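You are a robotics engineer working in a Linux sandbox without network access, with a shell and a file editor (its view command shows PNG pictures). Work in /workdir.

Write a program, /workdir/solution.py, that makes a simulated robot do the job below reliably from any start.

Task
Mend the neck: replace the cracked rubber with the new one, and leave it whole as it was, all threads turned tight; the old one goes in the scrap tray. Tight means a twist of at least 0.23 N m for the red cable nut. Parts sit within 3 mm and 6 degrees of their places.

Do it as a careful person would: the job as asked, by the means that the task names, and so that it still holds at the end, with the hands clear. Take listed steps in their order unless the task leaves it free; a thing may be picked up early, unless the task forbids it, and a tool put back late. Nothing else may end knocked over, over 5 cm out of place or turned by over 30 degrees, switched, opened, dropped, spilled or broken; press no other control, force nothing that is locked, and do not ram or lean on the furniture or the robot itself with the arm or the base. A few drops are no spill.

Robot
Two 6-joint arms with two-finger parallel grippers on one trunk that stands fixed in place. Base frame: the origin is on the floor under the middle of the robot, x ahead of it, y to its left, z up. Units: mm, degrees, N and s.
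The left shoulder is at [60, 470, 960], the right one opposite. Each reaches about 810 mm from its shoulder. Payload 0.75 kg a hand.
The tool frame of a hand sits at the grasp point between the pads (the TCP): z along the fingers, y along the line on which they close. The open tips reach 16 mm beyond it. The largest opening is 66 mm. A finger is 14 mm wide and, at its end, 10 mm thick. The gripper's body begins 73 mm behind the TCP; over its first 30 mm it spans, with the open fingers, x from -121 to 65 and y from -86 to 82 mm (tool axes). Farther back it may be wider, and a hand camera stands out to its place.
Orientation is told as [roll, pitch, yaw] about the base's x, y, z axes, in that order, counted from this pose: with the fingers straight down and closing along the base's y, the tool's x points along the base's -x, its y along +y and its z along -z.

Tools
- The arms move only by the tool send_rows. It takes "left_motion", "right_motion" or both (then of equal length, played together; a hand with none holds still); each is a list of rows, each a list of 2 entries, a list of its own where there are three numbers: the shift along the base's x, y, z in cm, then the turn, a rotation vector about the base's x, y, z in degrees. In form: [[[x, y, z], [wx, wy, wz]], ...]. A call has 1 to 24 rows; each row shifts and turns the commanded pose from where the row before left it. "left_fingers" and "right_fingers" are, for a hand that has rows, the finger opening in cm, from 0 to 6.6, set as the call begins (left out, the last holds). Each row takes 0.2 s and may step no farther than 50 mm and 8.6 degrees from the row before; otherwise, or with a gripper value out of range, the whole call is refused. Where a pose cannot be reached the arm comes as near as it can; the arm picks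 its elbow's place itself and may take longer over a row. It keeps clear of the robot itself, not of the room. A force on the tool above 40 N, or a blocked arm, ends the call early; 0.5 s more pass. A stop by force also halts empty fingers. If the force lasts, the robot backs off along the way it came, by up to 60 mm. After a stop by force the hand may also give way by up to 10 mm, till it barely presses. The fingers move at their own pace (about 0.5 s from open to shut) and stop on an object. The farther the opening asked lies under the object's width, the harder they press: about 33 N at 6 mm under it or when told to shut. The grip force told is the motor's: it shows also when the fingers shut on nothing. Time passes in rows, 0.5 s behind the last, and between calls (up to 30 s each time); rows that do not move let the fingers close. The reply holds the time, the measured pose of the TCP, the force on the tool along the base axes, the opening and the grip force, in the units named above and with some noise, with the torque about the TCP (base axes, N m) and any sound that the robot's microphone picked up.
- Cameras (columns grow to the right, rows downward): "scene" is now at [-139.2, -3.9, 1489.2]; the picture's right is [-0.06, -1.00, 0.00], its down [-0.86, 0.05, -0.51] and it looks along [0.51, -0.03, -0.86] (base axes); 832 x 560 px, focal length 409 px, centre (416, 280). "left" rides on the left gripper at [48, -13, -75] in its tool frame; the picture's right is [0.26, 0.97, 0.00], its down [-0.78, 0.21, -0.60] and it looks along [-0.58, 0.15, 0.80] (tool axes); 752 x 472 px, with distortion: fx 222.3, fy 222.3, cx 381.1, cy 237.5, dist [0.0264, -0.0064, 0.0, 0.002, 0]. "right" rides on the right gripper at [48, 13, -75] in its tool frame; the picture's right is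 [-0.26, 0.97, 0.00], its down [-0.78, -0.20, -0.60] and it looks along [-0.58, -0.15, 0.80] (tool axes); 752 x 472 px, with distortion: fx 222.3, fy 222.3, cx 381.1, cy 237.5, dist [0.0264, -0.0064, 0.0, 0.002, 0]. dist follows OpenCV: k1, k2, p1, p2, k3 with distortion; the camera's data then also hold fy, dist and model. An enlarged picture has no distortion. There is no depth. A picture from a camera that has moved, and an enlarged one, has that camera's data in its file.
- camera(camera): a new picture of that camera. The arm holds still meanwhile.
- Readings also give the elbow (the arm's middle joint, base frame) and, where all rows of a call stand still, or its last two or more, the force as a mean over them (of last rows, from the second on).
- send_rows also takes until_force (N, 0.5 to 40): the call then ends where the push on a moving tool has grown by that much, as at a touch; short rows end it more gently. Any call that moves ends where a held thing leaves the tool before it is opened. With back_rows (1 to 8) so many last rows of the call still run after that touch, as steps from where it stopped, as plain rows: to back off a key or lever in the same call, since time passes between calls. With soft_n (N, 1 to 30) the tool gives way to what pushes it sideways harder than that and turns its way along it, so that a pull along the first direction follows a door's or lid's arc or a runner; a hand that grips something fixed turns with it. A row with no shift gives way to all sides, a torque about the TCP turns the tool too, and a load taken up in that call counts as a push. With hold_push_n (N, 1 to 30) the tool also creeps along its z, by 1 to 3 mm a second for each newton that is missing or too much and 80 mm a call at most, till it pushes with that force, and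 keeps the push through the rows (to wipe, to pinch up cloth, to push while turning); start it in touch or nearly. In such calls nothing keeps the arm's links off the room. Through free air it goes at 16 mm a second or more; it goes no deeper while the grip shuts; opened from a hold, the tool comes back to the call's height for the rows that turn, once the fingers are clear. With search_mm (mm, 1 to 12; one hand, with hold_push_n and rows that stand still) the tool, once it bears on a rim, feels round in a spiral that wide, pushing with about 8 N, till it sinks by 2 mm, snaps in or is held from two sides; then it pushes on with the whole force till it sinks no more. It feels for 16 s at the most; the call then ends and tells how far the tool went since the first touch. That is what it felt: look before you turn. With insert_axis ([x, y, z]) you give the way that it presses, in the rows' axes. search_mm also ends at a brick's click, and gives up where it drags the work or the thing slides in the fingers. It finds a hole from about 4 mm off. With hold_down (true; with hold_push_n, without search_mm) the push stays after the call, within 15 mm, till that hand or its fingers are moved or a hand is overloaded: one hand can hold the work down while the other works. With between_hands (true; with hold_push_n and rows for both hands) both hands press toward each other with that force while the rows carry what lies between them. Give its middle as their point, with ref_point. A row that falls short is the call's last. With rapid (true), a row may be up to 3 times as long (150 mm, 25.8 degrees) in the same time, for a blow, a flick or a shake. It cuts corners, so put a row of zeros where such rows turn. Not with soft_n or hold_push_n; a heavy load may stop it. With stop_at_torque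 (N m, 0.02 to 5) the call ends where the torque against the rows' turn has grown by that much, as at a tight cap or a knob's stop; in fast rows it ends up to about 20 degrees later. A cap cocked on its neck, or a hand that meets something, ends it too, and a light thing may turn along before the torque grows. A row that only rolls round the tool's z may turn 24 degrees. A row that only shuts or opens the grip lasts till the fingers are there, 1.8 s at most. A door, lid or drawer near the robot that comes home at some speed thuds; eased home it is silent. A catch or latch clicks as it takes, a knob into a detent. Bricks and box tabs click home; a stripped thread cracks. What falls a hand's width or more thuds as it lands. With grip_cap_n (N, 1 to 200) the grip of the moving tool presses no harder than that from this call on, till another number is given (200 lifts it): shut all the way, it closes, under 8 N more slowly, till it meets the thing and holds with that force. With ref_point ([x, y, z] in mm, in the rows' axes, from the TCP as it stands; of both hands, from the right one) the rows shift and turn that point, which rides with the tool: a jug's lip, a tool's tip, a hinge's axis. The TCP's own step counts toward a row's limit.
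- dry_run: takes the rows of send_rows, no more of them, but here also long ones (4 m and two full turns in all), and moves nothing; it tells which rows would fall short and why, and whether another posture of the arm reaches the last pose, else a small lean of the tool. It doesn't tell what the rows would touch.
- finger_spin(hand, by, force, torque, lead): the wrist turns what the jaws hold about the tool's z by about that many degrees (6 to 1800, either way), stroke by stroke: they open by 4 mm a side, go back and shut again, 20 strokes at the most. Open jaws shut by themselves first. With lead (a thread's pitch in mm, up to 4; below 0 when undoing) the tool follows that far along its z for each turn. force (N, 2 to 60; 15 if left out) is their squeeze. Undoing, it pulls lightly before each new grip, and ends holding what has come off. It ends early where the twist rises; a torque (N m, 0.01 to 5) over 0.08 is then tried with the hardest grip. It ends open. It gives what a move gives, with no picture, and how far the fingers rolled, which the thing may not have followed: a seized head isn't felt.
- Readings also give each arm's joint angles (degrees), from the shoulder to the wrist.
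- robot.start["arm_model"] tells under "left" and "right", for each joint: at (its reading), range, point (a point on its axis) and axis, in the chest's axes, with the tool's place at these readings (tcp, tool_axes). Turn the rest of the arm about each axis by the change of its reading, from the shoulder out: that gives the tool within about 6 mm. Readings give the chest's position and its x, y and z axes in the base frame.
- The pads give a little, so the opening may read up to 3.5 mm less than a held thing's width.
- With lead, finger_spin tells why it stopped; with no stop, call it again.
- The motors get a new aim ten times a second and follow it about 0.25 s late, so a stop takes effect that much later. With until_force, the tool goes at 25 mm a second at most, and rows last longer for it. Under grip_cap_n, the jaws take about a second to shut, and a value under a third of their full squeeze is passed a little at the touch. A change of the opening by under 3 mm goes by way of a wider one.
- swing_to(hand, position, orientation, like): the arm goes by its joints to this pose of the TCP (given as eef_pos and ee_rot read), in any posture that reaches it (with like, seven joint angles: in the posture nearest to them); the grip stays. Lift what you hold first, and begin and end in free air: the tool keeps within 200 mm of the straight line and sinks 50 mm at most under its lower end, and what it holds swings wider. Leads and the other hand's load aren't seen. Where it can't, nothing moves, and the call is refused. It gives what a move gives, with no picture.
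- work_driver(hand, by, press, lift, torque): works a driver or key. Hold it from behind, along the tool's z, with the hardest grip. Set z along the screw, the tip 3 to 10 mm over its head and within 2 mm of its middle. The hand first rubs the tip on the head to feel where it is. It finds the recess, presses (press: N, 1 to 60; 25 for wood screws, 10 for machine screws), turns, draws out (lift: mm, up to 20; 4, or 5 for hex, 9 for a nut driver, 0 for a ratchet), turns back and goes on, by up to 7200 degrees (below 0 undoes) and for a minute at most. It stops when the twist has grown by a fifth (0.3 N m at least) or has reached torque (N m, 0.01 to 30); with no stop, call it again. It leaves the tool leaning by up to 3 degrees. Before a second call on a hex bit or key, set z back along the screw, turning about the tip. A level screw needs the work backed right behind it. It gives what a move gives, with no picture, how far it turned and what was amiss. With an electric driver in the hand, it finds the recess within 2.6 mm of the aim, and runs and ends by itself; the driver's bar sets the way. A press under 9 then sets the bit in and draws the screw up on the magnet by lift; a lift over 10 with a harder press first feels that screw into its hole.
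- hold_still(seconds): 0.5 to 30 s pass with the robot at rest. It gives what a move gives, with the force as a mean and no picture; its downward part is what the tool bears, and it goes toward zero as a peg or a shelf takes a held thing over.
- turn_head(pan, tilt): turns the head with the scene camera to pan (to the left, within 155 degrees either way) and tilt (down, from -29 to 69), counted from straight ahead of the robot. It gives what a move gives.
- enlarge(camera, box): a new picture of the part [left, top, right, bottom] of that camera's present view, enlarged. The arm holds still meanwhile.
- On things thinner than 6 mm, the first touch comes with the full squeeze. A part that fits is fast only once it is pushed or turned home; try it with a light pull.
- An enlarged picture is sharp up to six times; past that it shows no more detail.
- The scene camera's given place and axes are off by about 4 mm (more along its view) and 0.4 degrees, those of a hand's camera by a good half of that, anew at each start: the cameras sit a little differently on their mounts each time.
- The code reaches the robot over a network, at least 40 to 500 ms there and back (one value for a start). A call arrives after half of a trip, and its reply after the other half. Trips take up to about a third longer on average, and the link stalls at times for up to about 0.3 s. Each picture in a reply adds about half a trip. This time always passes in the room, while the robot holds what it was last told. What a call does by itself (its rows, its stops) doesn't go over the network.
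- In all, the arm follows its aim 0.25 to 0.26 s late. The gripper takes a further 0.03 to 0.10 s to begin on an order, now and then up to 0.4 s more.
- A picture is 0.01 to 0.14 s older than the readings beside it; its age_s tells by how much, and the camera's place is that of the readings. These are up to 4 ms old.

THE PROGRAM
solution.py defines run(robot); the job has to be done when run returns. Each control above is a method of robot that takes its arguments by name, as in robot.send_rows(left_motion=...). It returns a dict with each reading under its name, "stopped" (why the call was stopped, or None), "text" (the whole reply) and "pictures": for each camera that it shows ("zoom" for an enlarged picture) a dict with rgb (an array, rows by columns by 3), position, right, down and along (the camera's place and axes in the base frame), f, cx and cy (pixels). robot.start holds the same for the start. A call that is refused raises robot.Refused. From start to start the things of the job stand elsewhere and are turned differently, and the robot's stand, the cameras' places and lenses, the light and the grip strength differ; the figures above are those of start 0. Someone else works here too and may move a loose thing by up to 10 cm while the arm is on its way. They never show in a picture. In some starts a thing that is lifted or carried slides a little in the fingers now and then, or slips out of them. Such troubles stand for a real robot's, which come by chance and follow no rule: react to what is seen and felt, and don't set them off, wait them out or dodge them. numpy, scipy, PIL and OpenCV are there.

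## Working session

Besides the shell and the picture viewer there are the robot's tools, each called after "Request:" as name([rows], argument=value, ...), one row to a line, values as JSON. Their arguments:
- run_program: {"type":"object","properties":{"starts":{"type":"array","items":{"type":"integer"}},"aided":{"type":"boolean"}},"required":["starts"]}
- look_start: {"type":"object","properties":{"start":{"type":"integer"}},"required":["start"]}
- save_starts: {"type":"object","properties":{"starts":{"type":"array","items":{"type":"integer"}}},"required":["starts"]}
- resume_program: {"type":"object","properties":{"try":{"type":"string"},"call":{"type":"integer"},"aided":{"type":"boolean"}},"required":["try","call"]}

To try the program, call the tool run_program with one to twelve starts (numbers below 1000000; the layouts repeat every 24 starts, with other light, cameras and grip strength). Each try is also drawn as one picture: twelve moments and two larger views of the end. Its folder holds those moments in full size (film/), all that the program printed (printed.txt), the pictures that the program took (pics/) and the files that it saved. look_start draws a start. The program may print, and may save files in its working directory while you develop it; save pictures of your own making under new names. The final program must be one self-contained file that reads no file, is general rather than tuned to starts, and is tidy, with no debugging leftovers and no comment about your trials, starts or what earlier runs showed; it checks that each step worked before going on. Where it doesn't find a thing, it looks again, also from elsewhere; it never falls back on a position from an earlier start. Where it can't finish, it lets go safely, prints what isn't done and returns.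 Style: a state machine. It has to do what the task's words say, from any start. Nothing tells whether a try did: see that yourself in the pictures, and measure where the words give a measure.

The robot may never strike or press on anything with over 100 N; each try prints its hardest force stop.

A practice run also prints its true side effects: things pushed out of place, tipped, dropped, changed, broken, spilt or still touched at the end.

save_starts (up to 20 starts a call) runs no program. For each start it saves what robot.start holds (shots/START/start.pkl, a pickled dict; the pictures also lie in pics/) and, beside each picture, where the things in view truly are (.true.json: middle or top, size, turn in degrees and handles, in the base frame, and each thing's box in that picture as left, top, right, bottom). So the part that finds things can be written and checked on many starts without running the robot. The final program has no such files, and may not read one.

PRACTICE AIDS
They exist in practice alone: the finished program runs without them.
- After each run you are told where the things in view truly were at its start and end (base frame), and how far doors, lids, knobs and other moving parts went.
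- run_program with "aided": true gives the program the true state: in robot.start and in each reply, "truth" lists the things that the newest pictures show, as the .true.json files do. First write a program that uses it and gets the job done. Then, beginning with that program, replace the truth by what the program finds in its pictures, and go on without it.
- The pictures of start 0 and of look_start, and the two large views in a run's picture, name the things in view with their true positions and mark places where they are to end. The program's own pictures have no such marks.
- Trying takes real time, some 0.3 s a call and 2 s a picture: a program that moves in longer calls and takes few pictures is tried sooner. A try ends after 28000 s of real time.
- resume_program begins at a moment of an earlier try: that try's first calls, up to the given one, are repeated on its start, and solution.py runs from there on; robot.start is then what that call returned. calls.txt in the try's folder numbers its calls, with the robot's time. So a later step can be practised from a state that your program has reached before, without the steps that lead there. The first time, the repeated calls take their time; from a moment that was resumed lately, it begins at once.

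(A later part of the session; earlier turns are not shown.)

```bash
cd /workdir && cat src/p1.py src/p2.py
```

```text
"""Replace the cracked rubber of the dummy neck and tighten the cable nut again."""
import contextlib
import copy
from collections import Counter, namedtuple

import cv2
import numpy as np
from scipy.spatial.transform import Rotation

# ---------------------------------------------------------------- the things (mm)

UP = np.array([0.0, 0.0, 1.0])
TABLE = 740.0
FIRST_SEAT = 772.0
ROD_TIP = 902.0
ROD_RADIUS = 4.0
PITCH = 1.25
BORE = 4.45

Part = namedtuple('Part', 'name colour radius height chamfer mouth')
RUBBER = Part('rubber', 'black', 24.0, 16.0, 0.75, 6.0)
CRACKED = Part('cracked rubber', 'brown', 24.0, 16.0, 0.75, 6.0)
DISC = Part('neck disc', 'metal', 28.5, 9.0, 0.2, 6.0)
HEAD = Part('head plate', 'blue', 28.5, 12.0, 0.4, 6.0)
BUSHING = Part('bushing', 'white', 11.0, 14.0, 0.4, 6.0)
NUT = Part('cable nut', 'red', 14.9, 17.0, 0.7, 4.9)
NUT_COLLAR = 6.5
WHOLE_NECK = [RUBBER, DISC, RUBBER, DISC, RUBBER, DISC, RUBBER, HEAD, BUSHING, NUT]

TRAY_HALF = np.array([50.0, 60.0])
TRAY_FLOOR = 744.0

# Usual colour of each surface, then how much its brightness and its hue vary.
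COLOURS = dict(mat=((108, 138, 115), 0.25, 0.045), plate=((68, 68, 76), 0.14, 0.045),
               metal=((150, 150, 150), 0.3, 0.045), white=((185, 183, 180), 0.2, 0.045),
               black=((32, 32, 33), 0.16, 0.045), blue=((40, 75, 150), 0.3, 0.12),
               red=((150, 45, 40), 0.3, 0.12), brown=((100, 76, 46), 0.25, 0.1),
               yellow=((158, 135, 40), 0.3, 0.12))

Solid = namedtuple('Solid', 'base axis radius height colour')


def unit(v):
    return v / np.linalg.norm(v, axis=-1, keepdims=True)


def turn(vector):
    return Rotation.from_rotvec(vector).as_matrix()


def turn_vector(matrix):
    return Rotation.from_matrix(matrix).as_rotvec()


def about_z(degrees):
    return turn(UP * np.radians(degrees))


def solids_of(part, base, axis=UP):
    """The cylinders that make up a part whose underside has its middle at base."""
    low = part.chamfer + (NUT_COLLAR if part is NUT else 0.0)
    solids = [Solid(base + low * axis, axis, part.radius, part.height - part.chamfer - low, part.colour)]
    if part is NUT:
        solids.append(Solid(base, axis, 9.0, NUT_COLLAR, part.colour))
    return solids


def seat(level):
    """Height at which the part of that level rests, counted from the bottom of the neck."""
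    return FIRST_SEAT + sum(part.height for part in WHOLE_NECK[:level])


class Fixture:
    """The base plate with its rod, and the parts that are on the rod."""

    def __init__(self, xy, yaw, parts):
        self.origin = np.array([xy[0], xy[1], 0.0])
        self.axes = about_z(yaw)
        self.parts = list(parts)

    def at(self, height):
        return self.origin + height * UP

    def solids(self):
        solids = [Solid(self.at(759.0), UP, 34.1, 0.8, 'metal'), Solid(self.at(760.0), UP, 29.0, 12.0, 'metal')]
        for level, part in enumerate(self.parts):
            solids += solids_of(part, self.at(seat(level)))
        top = seat(len(self.parts))
        if top < ROD_TIP - 10:
            solids.append(Solid(self.at(top), UP, ROD_RADIUS, ROD_TIP - 4 - top, 'metal'))
        return solids

    def plate_edges(self, eye):
        """Outline of the base plate and of its label."""
        groups = []
        for quarter in range(4):
            out, along = (self.axes @ about_z(90 * quarter)).T[:2]
            near = (eye - self.origin) @ out > 60
            middle = self.at(TABLE) + 59.4 * out if near else self.at(750.1) + 60.2 * out
            groups.append((*segment(middle - 55 * along, middle + 55 * along, out, 30), 'plate'))
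        corners = np.array([[-54.7, -32.2, 752], [-43.6, -32.2, 752], [-43.6, 32.2, 752], [-54.7, 32.2, 752]])
        corners = self.origin + corners @ self.axes.T
        for a, b, count in zip(corners, np.roll(corners, -1, 0), (5, 20, 5, 20)):
            groups.append((*segment(a, b, np.cross(unit(b - a), UP), count), 'white'))
        return groups

    def on_plate(self, points):
        return np.abs((points - self.origin) @ self.axes)[:, :2].max(1) < 60


# ---------------------------------------------------------------- seeing

TONE_AXES = unit(np.array([[1.0, 1, 1], [1, -1, 0], [1, 1, -2]])) * [[0.4], [1], [1]]


def tone(rgb):
    """Log brightness and two log hues: a step in these is the same in any light."""
    return np.log(np.asarray(rgb, np.float32) + 25) @ TONE_AXES.T.astype(np.float32)


TONES = {name: tone(colour[0]) for name, colour in COLOURS.items()}
HIDDEN = len(COLOURS)
ALIKE = dict(metal=('metal', 'white'), white=('metal', 'white'), plate=('plate', 'black'))


def balanced(image):
    """The image in the light in which the mat has its usual colour."""
    few = image[::4, ::4].reshape(-1, 3)
    green = few[(few[:, 1] > 1.1 * few[:, 0]) & (few[:, 1] > 1.02 * few[:, 2]) & (few[:, 1] > 50)]
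    if len(green) < 0.02 * len(few):
        return image
    return image * (COLOURS['mat'][0] / np.median(green, 0)).astype(np.float32)


def colour_labels(image):
    tones = tone(image)
    return np.argmin([(((tones - TONES[name]) / np.float32([light, hue, hue])) ** 2).sum(2)
                      for name, (_, light, hue) in COLOURS.items()], 0).astype(np.uint8)


class View:
    """A picture without distortion, with its camera's place."""

    def __init__(self, picture):
        self.eye = np.array(picture['position'], float)
        self.axes = Rotation.from_matrix([picture['right'], picture['down'], picture['along']]).as_matrix()
        self.focal = picture['f']
        self.centre = np.array([picture['cx'], picture['cy']]) - 0.5
        self.image = balanced(cv2.GaussianBlur(np.asarray(picture['rgb'], np.float32), (0, 0), 0.7))
        self.labels = np.pad(colour_labels(self.image)[5:-5, 5:-5], 5, constant_values=HIDDEN)

    def placed(self, eye, axes):
        view = copy.copy(self)
        view.eye, view.axes = eye, axes
        return view

    def pixel(self, points):
        local = (np.asarray(points, float) - self.eye) @ self.axes.T
        return self.centre + self.focal * local[..., :2] / np.maximum(local[..., 2:], 1.0)

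    def ray(self, pixels):
        slope = (np.asarray(pixels, float) - self.centre) / self.focal
        return unit(np.concatenate([slope, np.ones_like(slope[..., :1])], -1) @ self.axes)

    def at_height(self, pixels, height):
        ray = self.ray(pixels)
        return self.eye + ray * (height - self.eye[2]) / ray[..., 2:]

    def colours(self, pixels):
        grid = pixels.astype(np.float32).reshape(len(pixels), -1, 2)
        found = cv2.remap(self.image, grid, None, cv2.INTER_LINEAR, borderMode=cv2.BORDER_REPLICATE)
        return found.reshape(*pixels.shape[:-1], 3)

    def label(self, pixels):
        index = np.clip(np.rint(pixels), 0, np.array(self.labels.shape[::-1]) - 1).astype(int)
        return self.labels[index[..., 1], index[..., 0]]

    def share(self, points, colour):
        """Which share of the points along the last but one axis shows that colour, of those in sight."""
        labels = self.label(self.pixel(points))
        wanted = [list(COLOURS).index(name) for name in ALIKE.get(colour, (colour,))]
        return np.isin(labels, wanted).sum(-1) / np.maximum((labels != HIDDEN).sum(-1), 0.5 * labels.shape[-1])

    def in_sight(self, points):
        return (self.label(self.pixel(points)) != HIDDEN).mean(-1)

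    def without(self, corners, margin=5):
        """The view with the outline of a convex body left out."""
        view = copy.copy(self)
        view.labels = self.labels.copy()
        hull = cv2.convexHull(np.rint(self.pixel(corners)).astype(np.int32))
        cv2.fillConvexPoly(view.labels, hull, HIDDEN)
        cv2.polylines(view.labels, [hull], True, HIDDEN, 2 * margin)
        return view

    def without_solids(self, solids, margin=3):
        view = self
        for solid in solids:
            view = view.without(silhouette(self.eye, solid, 24)[0], margin)
        return view


def segment(a, b, outward, count):
    """Points on a straight edge, with its direction and the way out of the body."""
    share = (np.arange(count)[:, None] + 0.5) / count
    return a + share * (b - a), np.tile(unit(b - a), (count, 1)), np.tile(outward, (count, 1))


def silhouette(eye, solid, count=72):
    """Points on a cylinder's outline as seen from eye, with directions as in segment."""
    offset = eye - solid.base
    toward = unit(offset - (offset @ solid.axis) * solid.axis + 1e-9)
    across = np.cross(solid.axis, toward)
    distance = offset @ toward
    angle = (np.arange(count)[:, None] + 0.5) * 2 * np.pi / count
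    outward = np.cos(angle) * toward + np.sin(angle) * across
    far = distance * np.cos(angle) <= solid.radius
    pieces = [(solid.base + solid.radius * outward + far * solid.height * solid.axis,
               np.cross(solid.axis, outward), outward)]
    if distance > 1.1 * solid.radius:
        graze = np.arccos(solid.radius / distance)
        for side in (1, -1):
            out = np.cos(graze) * toward + side * np.sin(graze) * across
            foot = solid.base + solid.radius * out
            pieces.append(segment(foot, foot + solid.height * solid.axis, out, max(2, int(solid.height / 2.5))))
    return [np.vstack(column) for column in zip(*pieces)]


def ray_depth(eye, rays, solid):
    """How far each ray goes till it meets the cylinder."""
    offset = eye - solid.base
    level, climb = offset @ solid.axis, rays @ solid.axis + 1e-12
    offset, flat = offset - level * solid.axis, rays - climb[:, None] * solid.axis
    a, b = (flat * flat).sum(1) + 1e-12, flat @ offset
    spread = b * b - a * (offset @ offset - solid.radius ** 2)
    root = np.sqrt(np.maximum(spread, 0))
    caps = np.sort([-level / climb, (solid.height - level) / climb], 0)
    enter, leave = np.maximum((-b - root) / a, caps[0]), np.minimum((-b + root) / a, caps[1])
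    return np.where((spread > 0) & (leave > enter) & (enter > 0), enter, np.inf)


Edges = namedtuple('Edges', 'points pixels normals steps')


def edges_of(view, groups, solids=(), fixture=None):
    """The visible points of some outlines, and the step in tone that each should show."""
    points, along, outward = (np.vstack([group[k] for group in groups]) for k in range(3))
    inside = np.concatenate([[group[3]] * len(group[0]) for group in groups])
    pixels = view.pixel(points)
    tangent = unit(view.pixel(points + 0.1 * along) - pixels + 1e-12)
    normals = tangent[:, ::-1] * [-1, 1]
    normals *= np.sign(((view.pixel(points + 0.1 * outward) - pixels) * normals).sum(1))[:, None]
    distance = np.linalg.norm(points - view.eye, axis=1)
    names = np.array([solid.colour for solid in solids] + ['plate', 'mat'])
    keep, beyond = view.label(pixels) != HIDDEN, []
    for offset in (1.0, 3.5):
        rays = view.ray(pixels + offset * normals)
        plate = np.full(len(rays), np.inf)
        if fixture:
            reach = (TABLE + 10 - view.eye[2]) / rays[:, 2]
            plate = np.where(fixture.on_plate(view.eye + reach[:, None] * rays) & (reach > 0), reach, plate)
        depths = np.array([ray_depth(view.eye, rays, s) for s in solids] + [plate, np.full(len(rays), 1e4)])
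        keep &= depths.min(0) > distance - 3
        beyond.append(names[depths.argmin(0)])
    keep &= (beyond[0] == beyond[1]) & (beyond[0] != inside)
    steps = np.array([TONES[b] - TONES[a] for a, b in zip(inside[keep], beyond[0][keep])]).reshape(-1, 3)
    return Edges(points[keep], pixels[keep], normals[keep], steps)


def find_edges(view, edges, reach):
    """Seek each expected edge along its normal; gives the pixels found and how well they match."""
    pace = 0.5 if reach < 8 else 1.0
    half = int(2 / pace)
    offsets = pace * np.arange(-int(reach / pace) - half - 2, int(reach / pace) + half + 3)
    lines = edges.pixels[:, None] + offsets[:, None] * edges.normals[:, None]
    sideways = (edges.normals[:, ::-1] * [-1.5, 1.5])[:, None]
    profile = sum(view.colours(lines + k * sideways) for k in (-1, 0, 1)) / 3
    tones = tone(profile)
    step = tones[:, 2 * half:] - tones[:, :-2 * half]
    size = (step * unit(edges.steps)[:, None]).sum(2)
    alike = np.clip(size / (np.linalg.norm(step, axis=2) + 1e-6), 0, 1) ** 2
    alike *= np.clip(2 * size / np.linalg.norm(edges.steps, axis=1)[:, None], 0, 1)
    slope = np.linalg.norm(profile[:, 2:] - profile[:, :-2], axis=2)[:, half - 1:-half + 1] / (2 * pace)
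    before, here, after = slope[:, :-2], slope[:, 1:-1], slope[:, 2:]
    match = ((here >= after) & (here > before)) * alike[:, 1:-1] * np.minimum(here / 5, 1)
    offsets = offsets[half + 1:-half - 1]
    best = np.arange(len(match)), (match * np.exp(-0.72 * (offsets / reach) ** 2)).argmax(1)
    bend = np.minimum(before[best] - 2 * here[best] + after[best], -1e-6)
    shift = offsets[best[1]] + pace * np.clip(0.5 * (before[best] - after[best]) / bend, -1, 1)
    return edges.pixels + shift[:, None] * edges.normals, np.where(match[best] > 0.2, match[best], 0)


def register(view, outline, pivot, frame, spread, reaches):
    """Move the camera about pivot till the outline lies on the picture's edges.

    spread tells how far it may be off, in mm and degrees along and about the axes of frame.
    Gives the view as moved and the share of the outline that is confirmed.
    """
    both = np.kron(np.eye(2), frame)
    prior = both @ np.diag(np.r_[spread[:3], np.radians(spread[3:])] ** -2.0) @ both.T
    change, moved, share = np.zeros(6), view, 0.0
    for reach in reaches:
        edges = outline(moved)
        if len(edges.points) < 15:
            return moved, 0.0
        found, match = find_edges(moved, edges, reach)
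        scale = max(reach / 3, 0.7)
        for _ in range(3):
            miss = ((moved.pixel(edges.points) - found) * edges.normals).sum(1)
            local = (edges.points - moved.eye) @ moved.axes.T
            slant = -(edges.normals * local[:, :2]).sum(1) / local[:, 2]
            pull = np.c_[edges.normals, slant] * moved.focal / local[:, 2:] @ moved.axes
            jacobian = -np.c_[pull, np.cross(edges.points - pivot - change[:3], pull)]
            weight = match / (1 + (miss / scale) ** 2) ** 2 / scale ** 2
            change -= np.linalg.solve(jacobian.T @ (jacobian * weight[:, None]) + prior,
                                      jacobian.T @ (weight * miss) + prior @ change)
            swing = turn(change[3:])
            moved = view.placed(pivot + change[:3] + swing @ (view.eye - pivot), view.axes @ swing.T)
        share = float(np.mean((match > 0) & (np.abs(miss) < 1.2)))
    return moved, share


def fixture_outline(fixture, others=()):
    solids = fixture.solids()

    def outline(view):
        groups = fixture.plate_edges(view.eye) + [(*silhouette(view.eye, s), s.colour) for s in solids]
        return edges_of(view, groups, solids + list(others), fixture)
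    return outline


def fit_part(view, part, base, frame, spread, reaches, fixture, others=()):
    """Where a part truly is that should be at base, with its axis along the z of frame."""
    solids = solids_of(part, base, frame[:, 2])
    scene = solids + fixture.solids() + list(others)

    def outline(moved):
        return edges_of(moved, [(*silhouette(moved.eye, s), s.colour) for s in solids], scene, fixture)
    moved, share = register(view, outline, base + part.height / 2 * frame[:, 2], frame, spread, reaches)
    swing = view.axes.T @ moved.axes
    return view.eye + swing @ (base - moved.eye), swing @ frame[:, 2], share


def rims(part, toward):
    """Points and directions on the round edges that show from the side toward, about the part's middle."""
    radius, top = part.radius, part.height
    low = part.chamfer + (NUT_COLLAR if part is NUT else 0.0)
    arcs = [(radius, low, -65, 65, 26), (radius, top - 0.8, -75, 75, 16), (radius - 0.8, top, -75, 75, 16),
            (radius, top - part.chamfer, 80, 280, 40), (part.mouth, top, 0, 340, 16),
            (BORE, top - part.mouth + BORE, 80, 280, 14)]
    r, z, angle = np.vstack([[(r, z, a) for a in np.linspace(*span)] for r, z, *span in arcs]).T
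    angle = np.radians(angle) + np.arctan2(toward[1], toward[0])
    outward = np.c_[np.cos(angle), np.sin(angle), 0 * angle]
    return r[:, None] * outward + (z[:, None] - top / 2) * UP, np.cross(UP, outward)


def edge_strength(view, blur):
    """A function that rates closed lines by the contrast across them, whatever the colours."""
    image = cv2.GaussianBlur(100 * np.log(view.image + 25), (0, 0), blur)
    dx, dy = (cv2.Sobel(image, cv2.CV_32F, k, 1 - k, ksize=1) * max(blur, 1) / 2 for k in (1, 0))
    tensor = np.dstack([(dx * dx).mean(2), (dx * dy).mean(2), (dy * dy).mean(2)])

    def strength(points, along):
        pixels = view.pixel(points)
        u, v = np.moveaxis(unit(view.pixel(points + 0.1 * along) - pixels), -1, 0)
        xx, xy, yy = np.moveaxis(cv2.remap(tensor, pixels.astype(np.float32), None, cv2.INTER_LINEAR), -1, 0)
        across = np.maximum(xx * v * v - 2 * xy * u * v + yy * u * u, 0)
        return np.log1p(np.sqrt(across) * (across / (xx + yy + 0.1)) ** 2).mean(1)
    return strength


def combinations(*values):
    return np.stack(np.meshgrid(*values), -1).reshape(-1, len(values)).astype(float)


def fit_held(view, part, base, frame):
    """Base, axis and edge strength of a part that may have slid and tipped between the pads.

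    The z of frame is where its axis should be, and the y is the line on which the fingers close.
    """
    middle = base + part.height / 2 * frame[:, 2]
    toward = unit((view.eye - middle) @ frame * [1, 0, 1])
    slides = np.array([np.cross([0, 1, 0], toward), toward, [0, 1, 0]]) @ frame.T
    points, along = rims(part, (view.eye - middle) @ frame)

    def placed(changes):
        return middle + changes[:, :3] @ slides, frame @ turn(np.radians(changes[:, [4, 3, 3]] * [1, 1, 0]))

    def best(changes, strength):
        middles, axes = placed(changes)
        back = axes.transpose(0, 2, 1)
        score = strength(middles[:, None] + points @ back, along @ back)
        score -= 0.002 * ((changes / [3, 2, 0.4, 8, 1]) ** 2).sum(1)
        return changes[[score.argmax()]], score.max()

    change, score = best(combinations(np.arange(-10, 10.1, 0.5), np.arange(-8, 9, 2), [0], np.arange(-36, 37, 3), [0]),
                         edge_strength(view, 1.6))
    strength, star = edge_strength(view, 0.5), combinations(*[[-1, 0, 1]] * 5) * [0.3, 1, 0.3, 1.5, 0.8]
    for pace in (1, 1, 1, 0.5, 0.5, 0.5, 0.25, 0.25, 0.12):
        change, score = best(change + pace * star, strength)
    middles, axes = placed(change)
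    return middles[0] - part.height / 2 * axes[0, :, 2], axes[0, :, 2], score


def ring(radii, height, count=12):
    angle = 2 * np.pi * np.arange(count) / count
    return np.vstack([np.c_[r * np.cos(angle + r), r * np.sin(angle + r), np.full(count, height)] for r in radii])


def grid(centre, half, pace):
    """Places on the floor plan round a centre, shaped to be added to a list of points."""
    steps = pace * np.arange(-int(half / pace), int(half / pace) + 1)
    x, y = np.meshgrid(centre[0] + steps, centre[1] + steps)
    return np.c_[x.ravel(), y.ravel(), np.zeros(x.size)][:, None]


def best_place(score, places):
    """The middle of the best scoring places, and their score."""
    best = score.argmax()
    near = (score >= score[best] - 0.03) & (np.linalg.norm(places[:, 0] - places[best], axis=1) < 15)
    return places[near, 0].mean(0), float(score[best])


def spot_neck(view, centre, half):
    """The whole neck, known by its red nut on the blue plate over the dark base."""
    places = grid(centre, half, 4)
    score = view.share(places + ring((8, 11), seat(10) - 0.5), 'red')
    score *= np.minimum(2 * view.share(places + ring((19, 24), seat(8)), 'blue'), 1)
    score *= 0.5 + np.minimum(view.share(places + ring((42, 52), 752), 'plate'), 0.5)
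    return best_place(score, places)


def plate_yaw(view, origin):
    """How the base plate is turned, from its dark corners and its white label."""
    corners = np.array([[x, y, 752] for x in (-55, 55) for y in (-55, -38, 38, 55)], float)
    label = np.array([[x, y, 752] for x in (-53, -45) for y in np.linspace(-30, 30, 9)], float)
    yaws = np.arange(-180, 180, 3)
    turned = np.array([about_z(yaw).T for yaw in yaws])
    score = view.share(origin + corners @ turned, 'plate') + view.share(origin + label @ turned, 'white')
    best = np.exp(1j * np.radians(yaws[score >= score.max() - 0.06]))
    return np.degrees(np.angle(best.mean()))


def spot_part(view, part, places, floor=TABLE):
    """How much each place looks like that part lying flat with something else round it."""
    top = floor + part.height
    inner = view.share(places + ring(np.linspace(7.5, part.radius - 2.5, 3), top), part.colour)
    score = np.zeros(len(places))
    likely = inner > 0.4
    if likely.any():
        away = unit((places[likely] - view.eye) * [1, 1, 0])
        rim = ring([part.radius + 5], 0, 24)
        around = places[likely] + rim + np.where((away * rim).sum(2) > 0, top, floor)[..., None] * UP
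        other = 1 - view.share(around, part.colour)
        ground = view.share(around, 'mat') + view.share(around, 'yellow')
        score[likely] = inner[likely] * other * (0.5 + 0.5 * ground)
    return score


def spot_tray(view, centre, half):
    """Middle, turn and score of the yellow tray."""
    places = grid(centre, half, 10)
    places = places[view.share(places + ring((10, 25, 40), 755), 'yellow') > 0.5]
    if not len(places):
        return None, 0.0, 0.0
    places = grid(np.median(places[:, 0], 0), 45, 3)
    side = np.linspace(-0.8, 0.8, 7)
    frame = np.array([[a, b] for s in (-1, 1) for k in side for a, b in ((s, k), (k, s))])
    inner = np.c_[frame * (TRAY_HALF - 3), np.full(len(frame), 764)]
    outer = np.c_[frame * (TRAY_HALF + 5), np.full(len(frame), 764)]
    found = []
    for yaw in range(0, 180, 6):
        inside, outside = (places + points @ about_z(yaw).T for points in (inner, outer))
        near = ((outside - places) * (view.eye - places)).sum(2, where=[True, True, False]) > 0
        outside[near, 2] = TABLE
        found.append((*best_place(view.share(inside, 'yellow') * (1 - view.share(outside, 'yellow')), places), yaw))
    middle, score, yaw = max(found, key=lambda entry: entry[1])
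    return middle, yaw, score
```

```bash
cd /workdir && cat src/p3.py
```

```text
# ---------------------------------------------------------------- the arms

TIP = 15.4
FULL_OPENING = 66.0
SPARE_REACH = 6.0
STRAIGHT_DOWN = np.diag([-1.0, 1.0, -1.0])
JOINTS = [0, 1, 3, 4, 5, 6]
STILL = [[0, 0, 0], [0, 0, 0]]

Pose = namedtuple('Pose', 'point axes')


class Setback(Exception):
    """A step did not work out."""


def between(a, b, share):
    return Pose(a.point + share * (b.point - a.point), turn(share * turn_vector(b.axes @ a.axes.T)) @ a.axes)


def gap(a, b):
    """The shift and the turn, in mm and degrees, that lead from pose a to pose b."""
    return b.point - a.point, np.degrees(turn_vector(b.axes @ a.axes.T))


def finger_corners(opening, side, z):
    """A finger's section at z in the tool frame: pad front, pad back, outer back, outer front."""
    back, inner = TIP - z, opening / 2
    outer = inner + 1.66 + 0.447 * back
    x0, x1 = -1.7 - 0.111 * back, 8.4 + 0.197 * back
    return np.array([[x0, side * inner, z], [x1, side * inner, z], [x1, side * outer, z], [x0, side * outer, z]])


class Chain:
    """The kinematics of one arm."""

    def __init__(self, model, chest, chest_axes):
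        self.zero = np.radians(model['at'])[JOINTS]
        self.limits = np.radians(model['range'])[JOINTS]
        self.points = chest + np.array(model['point'])[JOINTS] @ chest_axes
        self.axes = unit(np.array(model['axis'])[JOINTS] @ chest_axes)
        tool = Rotation.from_matrix((np.array(model['tool_axes']) @ chest_axes).T).as_matrix()
        self.tool = Pose(chest + np.array(model['tcp']) @ chest_axes, tool)
        self.shoulder, elbow, wrist = self.points[[1, 2, 4]]
        self.upper, self.lower = np.linalg.norm(elbow - self.shoulder), np.linalg.norm(wrist - elbow)
        self.hand = np.linalg.norm(self.tool.point - wrist)

    def forward(self, angles):
        swing, shift, points, axes = np.eye(3), np.zeros(3), [], []
        for point, axis, joint in zip(self.points, self.axes, turn(self.axes * (angles - self.zero)[:, None])):
            points.append(swing @ point + shift)
            axes.append(swing @ axis)
            shift, swing = shift + swing @ (point - joint @ point), swing @ joint
        tip = swing @ self.tool.point + shift
        return Pose(tip, swing @ self.tool.axes), np.c_[np.cross(axes, tip - np.array(points)), axes].T

    def inverse(self, pose, angles):
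        for _ in range(25):
            now, jacobian = self.forward(angles)
            step = np.linalg.solve(jacobian, np.r_[pose.point - now.point, turn_vector(pose.axes @ now.axes.T)])
            angles = angles + step * 0.3 / max(np.abs(step).max(), 0.3)
            if np.abs(step).max() < 1e-4:
                break
        return angles

    def wrist(self, pose):
        return pose.point - self.hand * pose.axes[:, 2]

    def spare_reach(self, pose):
        return self.upper + self.lower - np.linalg.norm(self.wrist(pose) - self.shoulder)

    def wrist_bend(self, pose):
        """How far the hand points down from the forearm's line; near 0 the wrist cannot steer."""
        reach = self.wrist(pose) - self.shoulder
        distance, away = np.linalg.norm(reach), unit(reach * [1, 1, 0])
        inner = np.arccos(min((self.lower ** 2 + distance ** 2 - self.upper ** 2) / (2 * self.lower * distance), 1))
        hand = np.arctan2(-pose.axes[2, 2], pose.axes[:, 2] @ away)
        return np.degrees(hand - inner + np.arcsin(reach[2] / distance))


class Arm:
    """One arm. Poses given to it and taken from it are true ones, as its camera has found them.

    Its joints sag and stick, so every aim leads the joint by an amount that is learnt on the way.
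    """

    def __init__(self, robot, side):
        start = robot.start
        self.robot, self.side = robot, side
        self.chain = Chain(start['arm_model'][side], np.array(start['chest position']), np.array(start['chest axes']))
        self.shift, self.swing = np.zeros(3), np.eye(3)
        self.lead = np.radians([0, -0.9, -0.45, 0.05, -0.15, 0, 0.15, 0.8, 0.35, 0.1, 0.2, 0.18])
        self.doubt = np.diag(np.radians([0.1, 0.3, 0.3, 0.1, 0.2, 0.1, 0.05, 0.15, 0.1, 0.05, 0.07, 0.07]) ** 2)
        self.sense(start)
        self.aim = None
        camera = View(start['pictures'][side])
        self.listed_mount = Pose((camera.eye - self.read.point) @ self.read.axes, camera.axes @ self.read.axes)
        self.mount = self.listed_mount

    def sense(self, reply):
        def reading(name):
            return np.array(reply[f'{self.side}_{name}'], float)
        axes = Rotation.from_euler('xyz', reading('ee_rot'), degrees=True).as_matrix() @ STRAIGHT_DOWN
        self.read = Pose(reading('eef_pos'), axes)
        self.opening, self.torque = float(reading('opening')), reading('ft_torque')
        angles = np.radians(reading('joint angles'))[JOINTS]
        pose, jacobian = self.chain.forward(angles)
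        weight = np.r_[[1 / 0.1] * 3, [1 / np.radians(0.05)] * 3]
        miss = np.r_[self.read.point - pose.point, turn_vector(axes @ pose.axes.T)] * weight
        system = np.r_[jacobian * weight[:, None], np.eye(6) / np.radians(0.04)]
        self.angles = angles + np.linalg.lstsq(system, np.r_[miss, np.zeros(6)], rcond=None)[0]

    @property
    def pose(self):
        return Pose(self.read.point + self.shift, self.swing @ self.read.axes)

    def as_read(self, pose):
        return Pose(pose.point - self.shift, self.swing.T @ pose.axes)

    def spare_reach(self, pose):
        return self.chain.spare_reach(self.as_read(pose))

    def eased(self, pose):
        """The pose with as much more lean as the arm needs to reach it."""
        hinge = np.cross(unit((pose.point - self.chain.shoulder) * [1, 1, 0]), UP)
        for _ in range(20):
            lack = SPARE_REACH - self.spare_reach(pose)
            if lack < 0.1:
                return pose
            pose = Pose(pose.point, turn(hinge * lack / self.chain.hand) @ pose.axes)
        raise Setback('the place is out of reach')

    def facing(self, point, lean, yaw=0.0):
        """Tool axes that lean away from the shoulder, with the pads upright."""
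        away = point - self.chain.shoulder
        return about_z(np.degrees(np.arctan2(away[1], away[0])) + yaw) @ turn([0, -np.radians(lean), 0]) @ STRAIGHT_DOWN

    def anchor(self):
        """Make the robot's commanded pose known, where the arm stands."""
        angles = self.angles + self.lead[:6]
        self.aim = self.chain.forward(angles)[0]
        euler = Rotation.from_matrix(self.aim.axes @ STRAIGHT_DOWN).as_euler('xyz', degrees=True)
        self.sense(self.robot.swing_to(hand=self.side, position=self.aim.point.tolist(), orientation=euler.tolist(),
                                       like=np.insert(np.degrees(angles), 2, 0).tolist()))

    def send(self, aims, rapid=False, **options):
        """Run the commanded pose through aims."""
        limit = 2.9 if rapid else 0.97
        poses = [self.aim]
        for aim in aims:
            shift, twist = gap(poses[-1], aim)
            count = int(max(np.linalg.norm(shift) / 50, np.linalg.norm(twist) / 8.6) / limit) + 1
            poses += [between(poses[-1], aim, (k + 1) / count) for k in range(count)]
        for first in range(0, len(poses) - 1, 24):
            batch = poses[first:first + 25]
            rows = [[(shift / 10).tolist(), twist.tolist()] for shift, twist in map(gap, batch, batch[1:])]
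            reply = self.robot.send_rows(**{f'{self.side}_motion': rows}, rapid=rapid, **options)
            self.sense(reply)
            self.aim = batch[-1]
            if reply['stopped']:
                self.aim = None
                raise Setback(reply['stopped'])

    def follow(self, path, free=True, **options):
        """Take the tool through a list of poses. Only a free move tells about sag and friction."""
        if self.aim is None:
            self.anchor()
        start = angles = turned_at = self.angles
        least = np.radians([0.03, 0.04, 0.05, 0.08, 0.08, 0.1])
        signs, aims = np.zeros(6), []
        for pose in path:
            angles = self.chain.inverse(self.as_read(self.eased(pose)), angles)
            moves = np.abs(angles - turned_at) > least
            signs = np.where(moves, np.sign(angles - turned_at), signs)
            turned_at = np.where(moves, angles, turned_at)
            aims.append(angles + self.lead[:6] + signs * self.lead[6:])
        poses = [self.chain.forward(aim)[0] for aim in aims + [angles + self.lead[:6]]]
        self.send(poses[:-1] + [poses[-2]] * 2 + poses[-1:], **options)
        travel = np.degrees(np.abs(self.angles - start)[:5].max())
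        self.doubt += np.diag(np.radians([0.01, 0.03, 0.03, 0.01, 0.02, 0.01] + [0.005] * 6) ** 2) * (1 + travel)
        if free and signs.any():
            self.learn(aims[-1] - self.angles, signs)

    def learn(self, lag, signs):
        """Kalman update of each joint's sag and dead band from how far it fell short."""
        moved = signs != 0
        model = np.c_[np.eye(6), np.diag(signs)][moved]
        scatter = np.linalg.inv(self.chain.forward(self.angles)[1])[moved] * np.r_[[0.7] * 3, [np.radians(0.05)] * 3]
        noise = scatter @ scatter.T + np.eye(moved.sum()) * np.radians(0.06) ** 2
        gain = self.doubt @ model.T @ np.linalg.inv(model @ self.doubt @ model.T + noise)
        self.lead += gain @ np.clip(lag[moved] - model @ self.lead, -0.03, 0.03)
        self.doubt -= gain @ model @ self.doubt

    def move(self, goal, speed=130.0, free=True, **options):
        """Go straight to a pose, easing in and out."""
        start = self.pose
        shift, twist = gap(start, goal)
        rows = int(max(np.linalg.norm(shift) / (0.2 * speed), np.linalg.norm(twist) / 5.5) * 1.3) + 1
        shares = np.linspace(0, 1, rows + 1)[1:]
        shares = shares - 0.3 * np.sin(2 * np.pi * shares) / np.pi
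        self.follow([between(start, goal, share) for share in shares], free, **options)

    def settle(self, goal, within, speed):
        """Go to a pose and correct till the tool is that near to it; twice as much is let pass in height."""
        for _ in range(4):
            self.move(goal, speed)
            if np.linalg.norm((goal.point - self.pose.point) * [1, 1, 0.5]) < within:
                break

    def wriggle(self, goal, radius):
        """Go slowly to a pose while the wrist makes small circles, so that a hole's chamfer finds its peg."""
        start, rows, path = self.pose, 20, []
        for row in range(1, rows + 1):
            pose, size = between(start, goal, row / rows), radius * min(row, rows - row, 2) / 2
            swing = turn(size / self.chain.hand * np.array([np.cos(row), np.sin(row), 0]))
            wrist = self.chain.wrist(pose)
            path.append(Pose(wrist + swing @ (pose.point - wrist), swing @ pose.axes))
        self.follow(path, free=False)

    def roll(self, degrees, pace, twist):
        """Turn the last joint alone, anticlockwise from above. Tells whether that twist has stopped it."""
        aim, angles = self.aim, np.linspace(0, degrees, int(abs(degrees) / pace) + 2)[1:]
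        try:
            self.send([Pose(aim.point, aim.axes @ about_z(-angle)) for angle in angles], rapid=True, stop_at_torque=twist)
        except Setback as stop:
            note('roll stop', stop)
            if 'torque' not in str(stop):
                raise
            return True
        return False

    def fingers(self, opening):
        self.sense(self.robot.send_rows(**{f'{self.side}_motion': [STILL], f'{self.side}_fingers': opening / 10}))

    def picture(self, box):
        """An enlarged picture of the hand's camera, with the pose that the motors read at that moment."""
        view = View(self.robot.enlarge(camera=self.side, box=box)['pictures']['zoom'])
        axes = view.axes.T @ self.listed_mount.axes
        self.read = Pose(view.eye - axes @ self.listed_mount.point, axes)
        return view

    def look(self, box=(140, 0, 620, 300)):
        """A view from the hand in the true frame, with the fingers left out."""
        view = self.picture(list(box)).placed(*self.mount)
        for side in (1, -1):
            view = view.without(np.r_[finger_corners(self.opening, side, TIP), finger_corners(self.opening, side, -45)])
        pose = self.pose
        return view.placed(pose.point + pose.axes @ view.eye, view.axes @ pose.axes.T)

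    def calibrate(self):
        """Find how the camera sits on the hand, from the outline of the open fingers."""
        groups = []
        for side in (1, -1):
            tip, root = finger_corners(self.opening, side, TIP), finger_corners(self.opening, side, -4.0)
            groups += [(*segment(tip[0], tip[1], np.array([0, -side, 1.0]), 14), 'black'),
                       (*segment(tip[2], root[2], np.array([1.0, side, 1]), 20), 'black')]
        view = self.picture([250, 100, 510, 263]).placed(*self.listed_mount)
        moved, share = register(view, lambda v: edges_of(v, groups), view.eye, np.eye(3),
                                [2.5, 2.5, 2.5, 0.3, 0.3, 0.3], (32, 24, 16, 10, 5, 3, 2))
        if share > 0.5:
            self.mount = Pose(moved.eye, moved.axes)
        return share > 0.5

    def adopt(self, view):
        """Take the camera's place in a view that was fitted to the fixture as the truth."""
        axes = view.axes.T @ self.mount.axes
        self.swing = axes @ self.read.axes.T
        self.shift = view.eye - axes @ self.mount.point - self.read.point
```

```bash
cd /workdir && sed -n 1,400p src/p4.py
```

```text
# ---------------------------------------------------------------- the job

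TRAVEL = 945.0
PARK = np.array([250.0, 400.0, 1080.0])
STAND_FRONT, STAND_TOP = 200.0, 840.0
LEANS = (12, 17, 22, 28, 34, 40, 46)
WIDE = (40, 0, 720, 427)
NUT_TRAVEL = 7.0
STROKE = 180.0
TWISTS = (0.33, 0.30, 0.27)
MOST_SETBACKS, MOST_IN_A_ROW = 30, 6

Grip = namedtuple('Grip', 'arm lean yaw')


def box_points(x, y, heights):
    return np.array([[a, b, c] for a in np.linspace(*x, 6) for b in np.linspace(*y, 6) for c in heights])


HAND = np.vstack([box_points((0, 8), (-36, 36), [TIP]), box_points((-10, 20), (-60, 60), [-40]),
                  box_points((-40, 40), (-86, 86), [-73, -110]), box_points((-121, 65), (-35, 35), [-73, -135]),
                  box_points((-45, 45), (-45, 45), [-160, -200, -240])])


def flat_distance(a, b):
    return np.linalg.norm((a - b)[..., :2], axis=-1)


def box_distance(points, middle, axes, half):
    outside = np.abs((points - middle) @ axes)[..., :2] - half
    return np.linalg.norm(np.maximum(outside, 0), axis=-1) + np.minimum(outside.max(-1), 0)


def at_height(pose, height):
    return Pose(np.r_[pose.point[:2], height], pose.axes)


def raised(pose, by):
    return Pose(pose.point + by * UP, pose.axes)


def grip_pose(grip, part, base):
    """The hand's pose that has the part in the middle of the pads, the tips just above its underside."""
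    lean = np.radians(grip.lean)
    tips = (1.5 if part is DISC else 2.5) + 5 * np.sin(lean)
    level = (tips + part.height + (NUT_COLLAR if part is NUT else 0)) / 2
    on_pad = np.array([0.0 if part is NUT else 3.6, 0, TIP - (level - tips) / np.cos(lean)])
    axes = grip.arm.facing(base, grip.lean, grip.yaw)
    return Pose(base + level * UP - axes @ on_pad, axes)


def opening_for(part):
    return min(2 * part.radius + 14, FULL_OPENING)


class Item:
    """One single part: where it belongs, and where it was last seen if it is off the rod."""

    def __init__(self, part, level):
        self.part, self.level, self.base = part, level, None


class Job:
    def __init__(self, robot):
        self.robot = robot
        self.arms = [Arm(robot, 'left'), Arm(robot, 'right')]
        self.arm = self.main = self.fixture = self.tray = self.overview = self.scene_box = None
        self.calibrated, self.items, self.spoiled, self.lookalikes = [], [], [], []
        self.scrap = self.new = self.item = self.grip = self.hold = None
        self.back_wall = self.nut_lean = None
        self.nut_height = seat(9)
        self.threaded, self.tight, self.scrapped, self.tray_in_sight = True, False, False, False
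        self.setbacks = Counter()

    # ------------------------------------------------------------ where the hand can go

    def clearance(self, pose):
        """How far the hand stays from the neck, the robot's stand and what stands behind the mat."""
        points = pose.point + HAND @ pose.axes.T
        x, y, z = points.T
        neck = np.maximum(flat_distance(points, self.fixture.origin) - 30, z - ROD_TIP - 10)
        stand = np.maximum(x - STAND_FRONT, z - STAND_TOP)
        wall = np.interp(y, *self.back_wall) + 0.4 * (z - TABLE) - x
        return min(neck.min(), stand.min(), wall.min())

    def room(self, points, but=None):
        """How far points on the table are from the things that are known to lie there."""
        room = [box_distance(points, self.fixture.origin, self.fixture.axes, 60)]
        if self.tray:
            room.append(box_distance(points, *self.tray, TRAY_HALF))
        room += [flat_distance(points, item.base) - item.part.radius
                 for item in self.items + [self.scrap] if item.base is not None and item is not but]
        return np.min(room, 0)

    def workable(self, grip, part, base):
        arm, pose = grip.arm, grip_pose(grip, part, base)
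        return (arm.spare_reach(raised(pose, 25)) > 2 * SPARE_REACH and arm.chain.wrist_bend(pose) > 15
                and self.clearance(pose) > 12)

    def least_nut_lean(self):
        top = self.fixture.at(seat(9) + NUT_TRAVEL + 5)
        return next((lean for lean in range(LEANS[0])
                     if self.main.spare_reach(grip_pose(Grip(self.main, lean, 0), NUT, top)) > SPARE_REACH), LEANS[0])

    def scrap_grip(self, arm):
        """The most upright way in which that arm reaches into the tray, if any."""
        for lean in LEANS[:5]:
            for yaw in (0, -20, 20, -40, 40):
                if self.workable(Grip(arm, lean, yaw), CRACKED, self.tray[0] + TRAY_FLOOR * UP):
                    return Grip(arm, lean, yaw)
        return None

    def delivers(self, grip, item):
        """Whether an item that is held in that way can go straight to where it belongs."""
        if item is self.scrap:
            way = self.scrap_grip(grip.arm)
            return way is not None and way.lean - grip.lean < 25
        if item.part is NUT:
            return grip.arm is self.main and grip.lean == self.nut_lean
        return grip.lean <= LEANS[2] and self.workable(grip._replace(yaw=0), item.part, self.fixture.at(ROD_TIP - 15))

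    def grips_at(self, item, base, yaws):
        """All ways to pick an item up there, the best first, each with whether it delivers."""
        ways = []
        for arm in self.arms:
            for lean in sorted({*LEANS, self.nut_lean} if item.part is NUT else LEANS):
                straight = self.delivers(Grip(arm, lean, 0), item)
                for yaw in yaws:
                    grip = Grip(arm, lean, yaw)
                    if self.workable(grip, item.part, base):
                        across = grip_pose(grip, item.part, base).axes[:, 1]
                        fingers = base + np.outer([-1, 1], across) * (opening_for(item.part) / 2 + 5)
                        cramped = max(14 - self.room(fingers, item).min(), 0)
                        cost = lean + 0.12 * abs(yaw) + 6 * cramped + 30 * (not straight) + 4 * (arm is not self.arm)
                        ways.append((cost, grip, straight))
        return [way[1:] for way in sorted(ways, key=lambda way: way[0])]

    def free_spot(self, item, grip):
        """A clear place on the mat that this grip reaches, and from which the item can be delivered."""
        part = item.part
        places = grid(self.fixture.origin, 300, 10) + TABLE * UP
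        need = part.radius + 22
        clear = self.overview.share(places + ring(np.linspace(8, need - 8, 4), 0, 16), 'mat') > 0.97
        places = places[clear & (self.overview.in_sight(places + ring([need], 0)) == 1), 0]
        for spoiled in self.spoiled:
            places = places[flat_distance(places, spoiled) > 50]
        room = self.room(places, item)
        places, room = places[room > need], room[room > need]
        reach = flat_distance(places, grip.arm.chain.shoulder)
        cost = np.abs(flat_distance(places, self.fixture.origin) - 150) + 0.3 * np.maximum(reach - 520, 0) + 0.3 * room
        ways = [(price + 0.5 * abs(yaw), k, yaw) for k, price in enumerate(cost) for yaw in (0, -30, 30, -55, 55)]
        for _, k, yaw in sorted(ways):
            if self.workable(grip._replace(yaw=yaw), part, places[k]):
                if any(straight for _, straight in self.grips_at(item, places[k], [0, yaw])):
                    return places[k], grip._replace(yaw=yaw)
        return None

    def grip_on_rod(self, item):
        """A grip that takes the item off the rod and on to the tray or to a free place."""
        grips = [Grip(arm, lean, 0) for lean in LEANS[:3] for arm in self.arms]
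        grips = [grip for grip in grips if self.workable(grip, item.part, self.fixture.at(ROD_TIP - 15))]
        grips.sort(key=lambda grip: grip.lean + 8 * (grip.arm is not self.arm))
        for grip in grips:
            if item is self.scrap and self.delivers(grip, item):
                return grip
        for grip in grips:
            if self.free_spot(item, grip):
                return grip
        raise Setback(f'there is no free place for the {item.part.name}')

    # ------------------------------------------------------------ moving about

    def rise(self, arm):
        if arm.pose.point[2] < TRAVEL - 10:
            arm.move(at_height(arm.pose, TRAVEL), 90, free=False)

    def park(self, arm):
        point = PARK * [1, np.sign(arm.chain.shoulder[1]), 1]
        if np.linalg.norm(arm.pose.point - point) > 30:
            self.rise(arm)
            arm.move(Pose(point, arm.facing(point, 0)), 200)

    def travel(self, arm, pose):
        """Bring that arm's hand above a pose, over the top of the neck, with the other arm parked."""
        if self.arm not in (None, arm):
            self.park(self.arm)
        self.arm = arm
        self.rise(arm)
        arm.anchor()
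        arm.move(at_height(pose, max(pose.point[2], TRAVEL)), 160)

    def holding(self):
        return self.hold is not None and abs(self.arm.opening - (2 * self.item.part.radius - 1.5)) < 4.5

    def held_pose(self):
        """The held part's base and frame: z along its axis, y along the fingers' closing."""
        pose = self.arm.pose
        axis = pose.axes @ self.hold.axes
        forward = unit(np.cross(pose.axes[:, 1], axis))
        return Pose(pose.point + pose.axes @ self.hold.point, np.c_[forward, np.cross(axis, forward), axis])

    def held_solids(self):
        held = self.held_pose()
        return solids_of(self.item.part, held.point, held.axes[:, 2])

    def note_hold(self, base, axis=UP):
        pose = self.arm.pose
        self.hold = Pose((base - pose.point) @ pose.axes, axis @ pose.axes)

    def carrying_to(self, base, axes):
        """The hand's pose, near to axes, in which the held part stands upright at base."""
        axes = turn(np.cross(axes @ self.hold.axes, UP)) @ axes
        axes = self.arm.eased(Pose(base - axes @ self.hold.point, axes)).axes
        return Pose(base - axes @ self.hold.point, axes)

    def resting_at(self, place, axes):
        """The hand's pose in which the held part is over place, and it or a fingertip just reaches down to it."""
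        part, axis = self.item.part, axes @ self.hold.axes
        middle = axes @ self.hold.point + part.height / 2 * axis
        rim = middle[2] - part.radius * np.linalg.norm(axis[:2]) - part.height / 2 * abs(axis[2])
        tips = (finger_corners(self.arm.opening, 1, TIP) @ axes[2]).min()
        return Pose(place - np.r_[middle[:2], min(rim, tips - 0.5)], axes)

    def pick(self, base):
        """Come down round the item from just above it, and grip it."""
        arm, part = self.arm, self.item.part
        pose = grip_pose(self.grip, part, base)
        arm.settle(raised(pose, part.height + 3), 1.8, 90)
        arm.move(pose, 40)
        miss = gap(arm.pose, pose)[0]
        if miss[2] < -6:
            raise Setback(f'the fingers met something beside the {part.name}')
        if np.linalg.norm(miss) > 2:
            arm.move(pose, 40)
        arm.fingers(0)
        self.note_hold(base)
        self.hold.point[1] = 0
        if not self.holding():
            raise Setback(f'the fingers did not get the {part.name}')

    def lift(self):
        self.arm.move(at_height(self.arm.pose, TRAVEL), 70, free=False)
        if not self.holding():
            raise Setback(f'the {self.item.part.name} slipped out')

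    def lower(self, pose, speed=40):
        """Set the held part down with a light push; tells how far short it came."""
        self.arm.move(raised(pose, -2.0), speed, free=False)
        return self.arm.pose.point[2] - pose.point[2]

    def release(self, spare=14):
        self.arm.fingers(min(2 * self.item.part.radius + spare, FULL_OPENING))
        self.hold = None

    # ------------------------------------------------------------ looking

    def scene_picture(self):
        return View(self.robot.enlarge(camera='scene', box=self.scene_box)['pictures']['zoom'])

    def new_overview(self):
        for arm in self.arms:
            self.park(arm)
        self.overview = self.scene_picture().placed(self.overview.eye, self.overview.axes)
        self.look_for_tray(self.overview, self.fixture.origin, 400)
        return self.overview

    def views_all_round(self):
        """Views of the mat: from the head, then from the hands on all sides of the neck."""
        yield self.new_overview()
        origin = self.fixture.origin
        for arm in sorted(self.arms, key=lambda arm: arm is not self.main):
            away = unit((origin - arm.chain.shoulder) * [1, 1, 0])
            for side in (0, 130, -130):
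                point = origin + side * np.cross(UP, away) + 1000 * UP
                point -= away * max(flat_distance(point, arm.chain.shoulder) - 560, 0)
                self.travel(arm, Pose(point, arm.facing(point, 12)))
                yield arm.look(WIDE)

    def look_for_tray(self, view, centre, half):
        middle, yaw, score = spot_tray(view, centre, half)
        note('tray', middle, yaw, score)
        self.tray_in_sight = score > 0.6
        if self.tray_in_sight:
            self.tray = Pose(middle, about_z(yaw))
        return self.tray_in_sight

    def look_for(self, view, item, centre, half):
        """Seek a loose item round a place, leaving out what is known to be something else."""
        part = item.part
        view = view.without_solids(self.fixture.solids())
        places = grid(centre, half, 3)
        for other in self.items:
            if other is not item and other.base is not None and other.part is part:
                places = places[flat_distance(places[:, 0], other.base) > 30]
        for lookalike in self.lookalikes if part.colour in ('metal', 'white') else ():
            places = places[flat_distance(places[:, 0], lookalike) > 40]
        if not len(places):
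            return False
        place, score = best_place(spot_part(view, part, places), places)
        note('spot', part.name, place, score)
        if score > 0.65:
            item.base = place + TABLE * UP
        return score > 0.65

    def sight_neck(self, arm, first=False):
        """Find the hand's true pose from a picture of the fixture."""
        view, pivot = arm.look(), arm.pose.point
        spread, reaches = [3, 3, 3, 1, 1, 1], (12, 8, 5, 3, 2)
        if first:
            place, score = spot_neck(view, self.fixture.origin, 50)
            if score > 0.5:
                view = view.placed(view.eye + self.fixture.origin - place, view.axes)
            pivot, spread, reaches = self.fixture.at(seat(9)), [6, 6, 8, 3, 3, 3], (30, 24, 18, 12, 8, 5, 3, 2)
        masked = view.without_solids(self.held_solids(), 14) if self.hold else view
        moved, share = register(masked, fixture_outline(self.fixture), pivot, np.eye(3), spread, reaches)
        if share < 0.55:
            raise Setback('the neck does not look as it should')
        old = arm.shift
        arm.adopt(moved)
        note('neck', share, 'shift', arm.shift, 'change', arm.shift - old, 'swing', np.degrees(turn_vector(arm.swing)), 'lead', np.degrees(arm.lead).round(2).tolist())
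        return view.placed(moved.eye, moved.axes)

    def hover(self, arm, opening, lean=LEANS[0], yaw=0):
        """Bring the empty hand above the neck; gives its view from there."""
        self.travel(arm, Pose(self.fixture.origin, arm.facing(self.fixture.origin, lean, yaw)))
        arm.fingers(opening)
        return self.sight_neck(arm)

    def top_part_offset(self, view):
        """How far the uppermost part on the rod is from its place, or None if it is not seen there."""
        level = len(self.fixture.parts) - 1
        part, below = self.fixture.parts[level], copy.copy(self.fixture)
        below.parts = self.fixture.parts[:level]
        place = self.fixture.at(self.nut_height if part is NUT else seat(level))
        base, axis, share = fit_part(view, part, place, np.eye(3), [1, 1, 5, 2, 2, 0.1], (12, 8, 5, 3, 2), below)
        top = place + ring(np.linspace(7.5, part.radius - 2.5, 3), part.height + base[2] - place[2])
        note('top', part.name, base - place, axis * 57, share, view.share(top, part.colour))
        return base - place if share > 0.5 and view.share(top, part.colour) > 0.6 else None

    def sight_held(self, view):
        """Measure how the part lies in the fingers."""
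        held = self.held_pose()
        base, axis, strength = fit_held(view, self.item.part, *held)
        note('held', self.item.part.name, (base - held.point) @ held.axes, axis @ held.axes * 57, strength)
        if strength > 1.5:
            self.note_hold(base, axis)
        return strength > 1.5

    # ------------------------------------------------------------ the nut

    def nut_pose(self, roll=0.0):
        pose = grip_pose(Grip(self.main, self.nut_lean, 0), NUT, self.fixture.at(self.nut_height))
        return Pose(pose.point, pose.axes @ about_z(-roll))

    def nut_roll(self):
        x = self.nut_pose().axes.T @ self.arm.pose.axes[:, 0]
        return np.degrees(np.arctan2(-x[1], x[0]))

    def reach_for_nut(self):
        """Bring the open fingers round the nut on the rod."""
        self.item, self.grip, self.hold = self.items[-1], Grip(self.main, self.nut_lean, 0), None
        offset = self.top_part_offset(self.hover(self.main, opening_for(NUT)))
        if offset is None:
            raise Setback('the nut is not on the rod')
        self.nut_height += offset[2]
        self.arm.settle(raised(self.nut_pose(), NUT.height + 3), 2, 60)
        self.arm.settle(self.nut_pose(), 1.5, 40)

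    def regrip_nut(self, roll):
        arm, start = self.arm, self.nut_roll()
        arm.fingers(opening_for(NUT))
        arm.follow([self.nut_pose(angle) for angle in np.linspace(start, roll, int(abs(roll - start) / 23) + 2)[1:]],
                   rapid=True)
        if np.linalg.norm(self.nut_pose().point - arm.pose.point) > 3:
            arm.settle(self.nut_pose(roll), 1.5, 40)
        arm.fingers(0)
        if abs(arm.opening - 2 * NUT.radius + 1.5) > 4:
            raise Setback('the fingers did not get the nut')

    def turn_nut(self, degrees, pace=23, twist=0.4):
        """Turn the gripped nut, and reckon how far it has gone on its thread. Tells whether it holds that twist."""
        start = self.nut_roll()
        stalled = self.arm.roll(degrees, pace, twist)
        height = self.nut_height + PITCH * (self.nut_roll() - start) / 360
        self.nut_height = float(np.clip(height, seat(9) - 0.5, seat(9) + NUT_TRAVEL))
        note('turn', self.nut_roll() - start, self.nut_height, self.arm.pose.point - self.nut_pose().point, self.arm.torque[2])
        return stalled

    def nut_comes_off(self):
        """Pull lightly: a loose nut is taken along, else the hand comes back."""
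        start = self.arm.pose
        for height in (11, 24):
            self.arm.move(raised(start, height), 40, free=False)
            note('pull', self.arm.pose.point - start.point)
            if self.arm.pose.point[2] < start.point[2] + height - 6:
                self.arm.move(start, 40, free=False)
                return False
        self.nut_height, self.threaded = seat(9) + NUT_TRAVEL, False
        self.hold = Pose((self.fixture.at(self.nut_height) - start.point) @ start.axes, UP @ start.axes)
```

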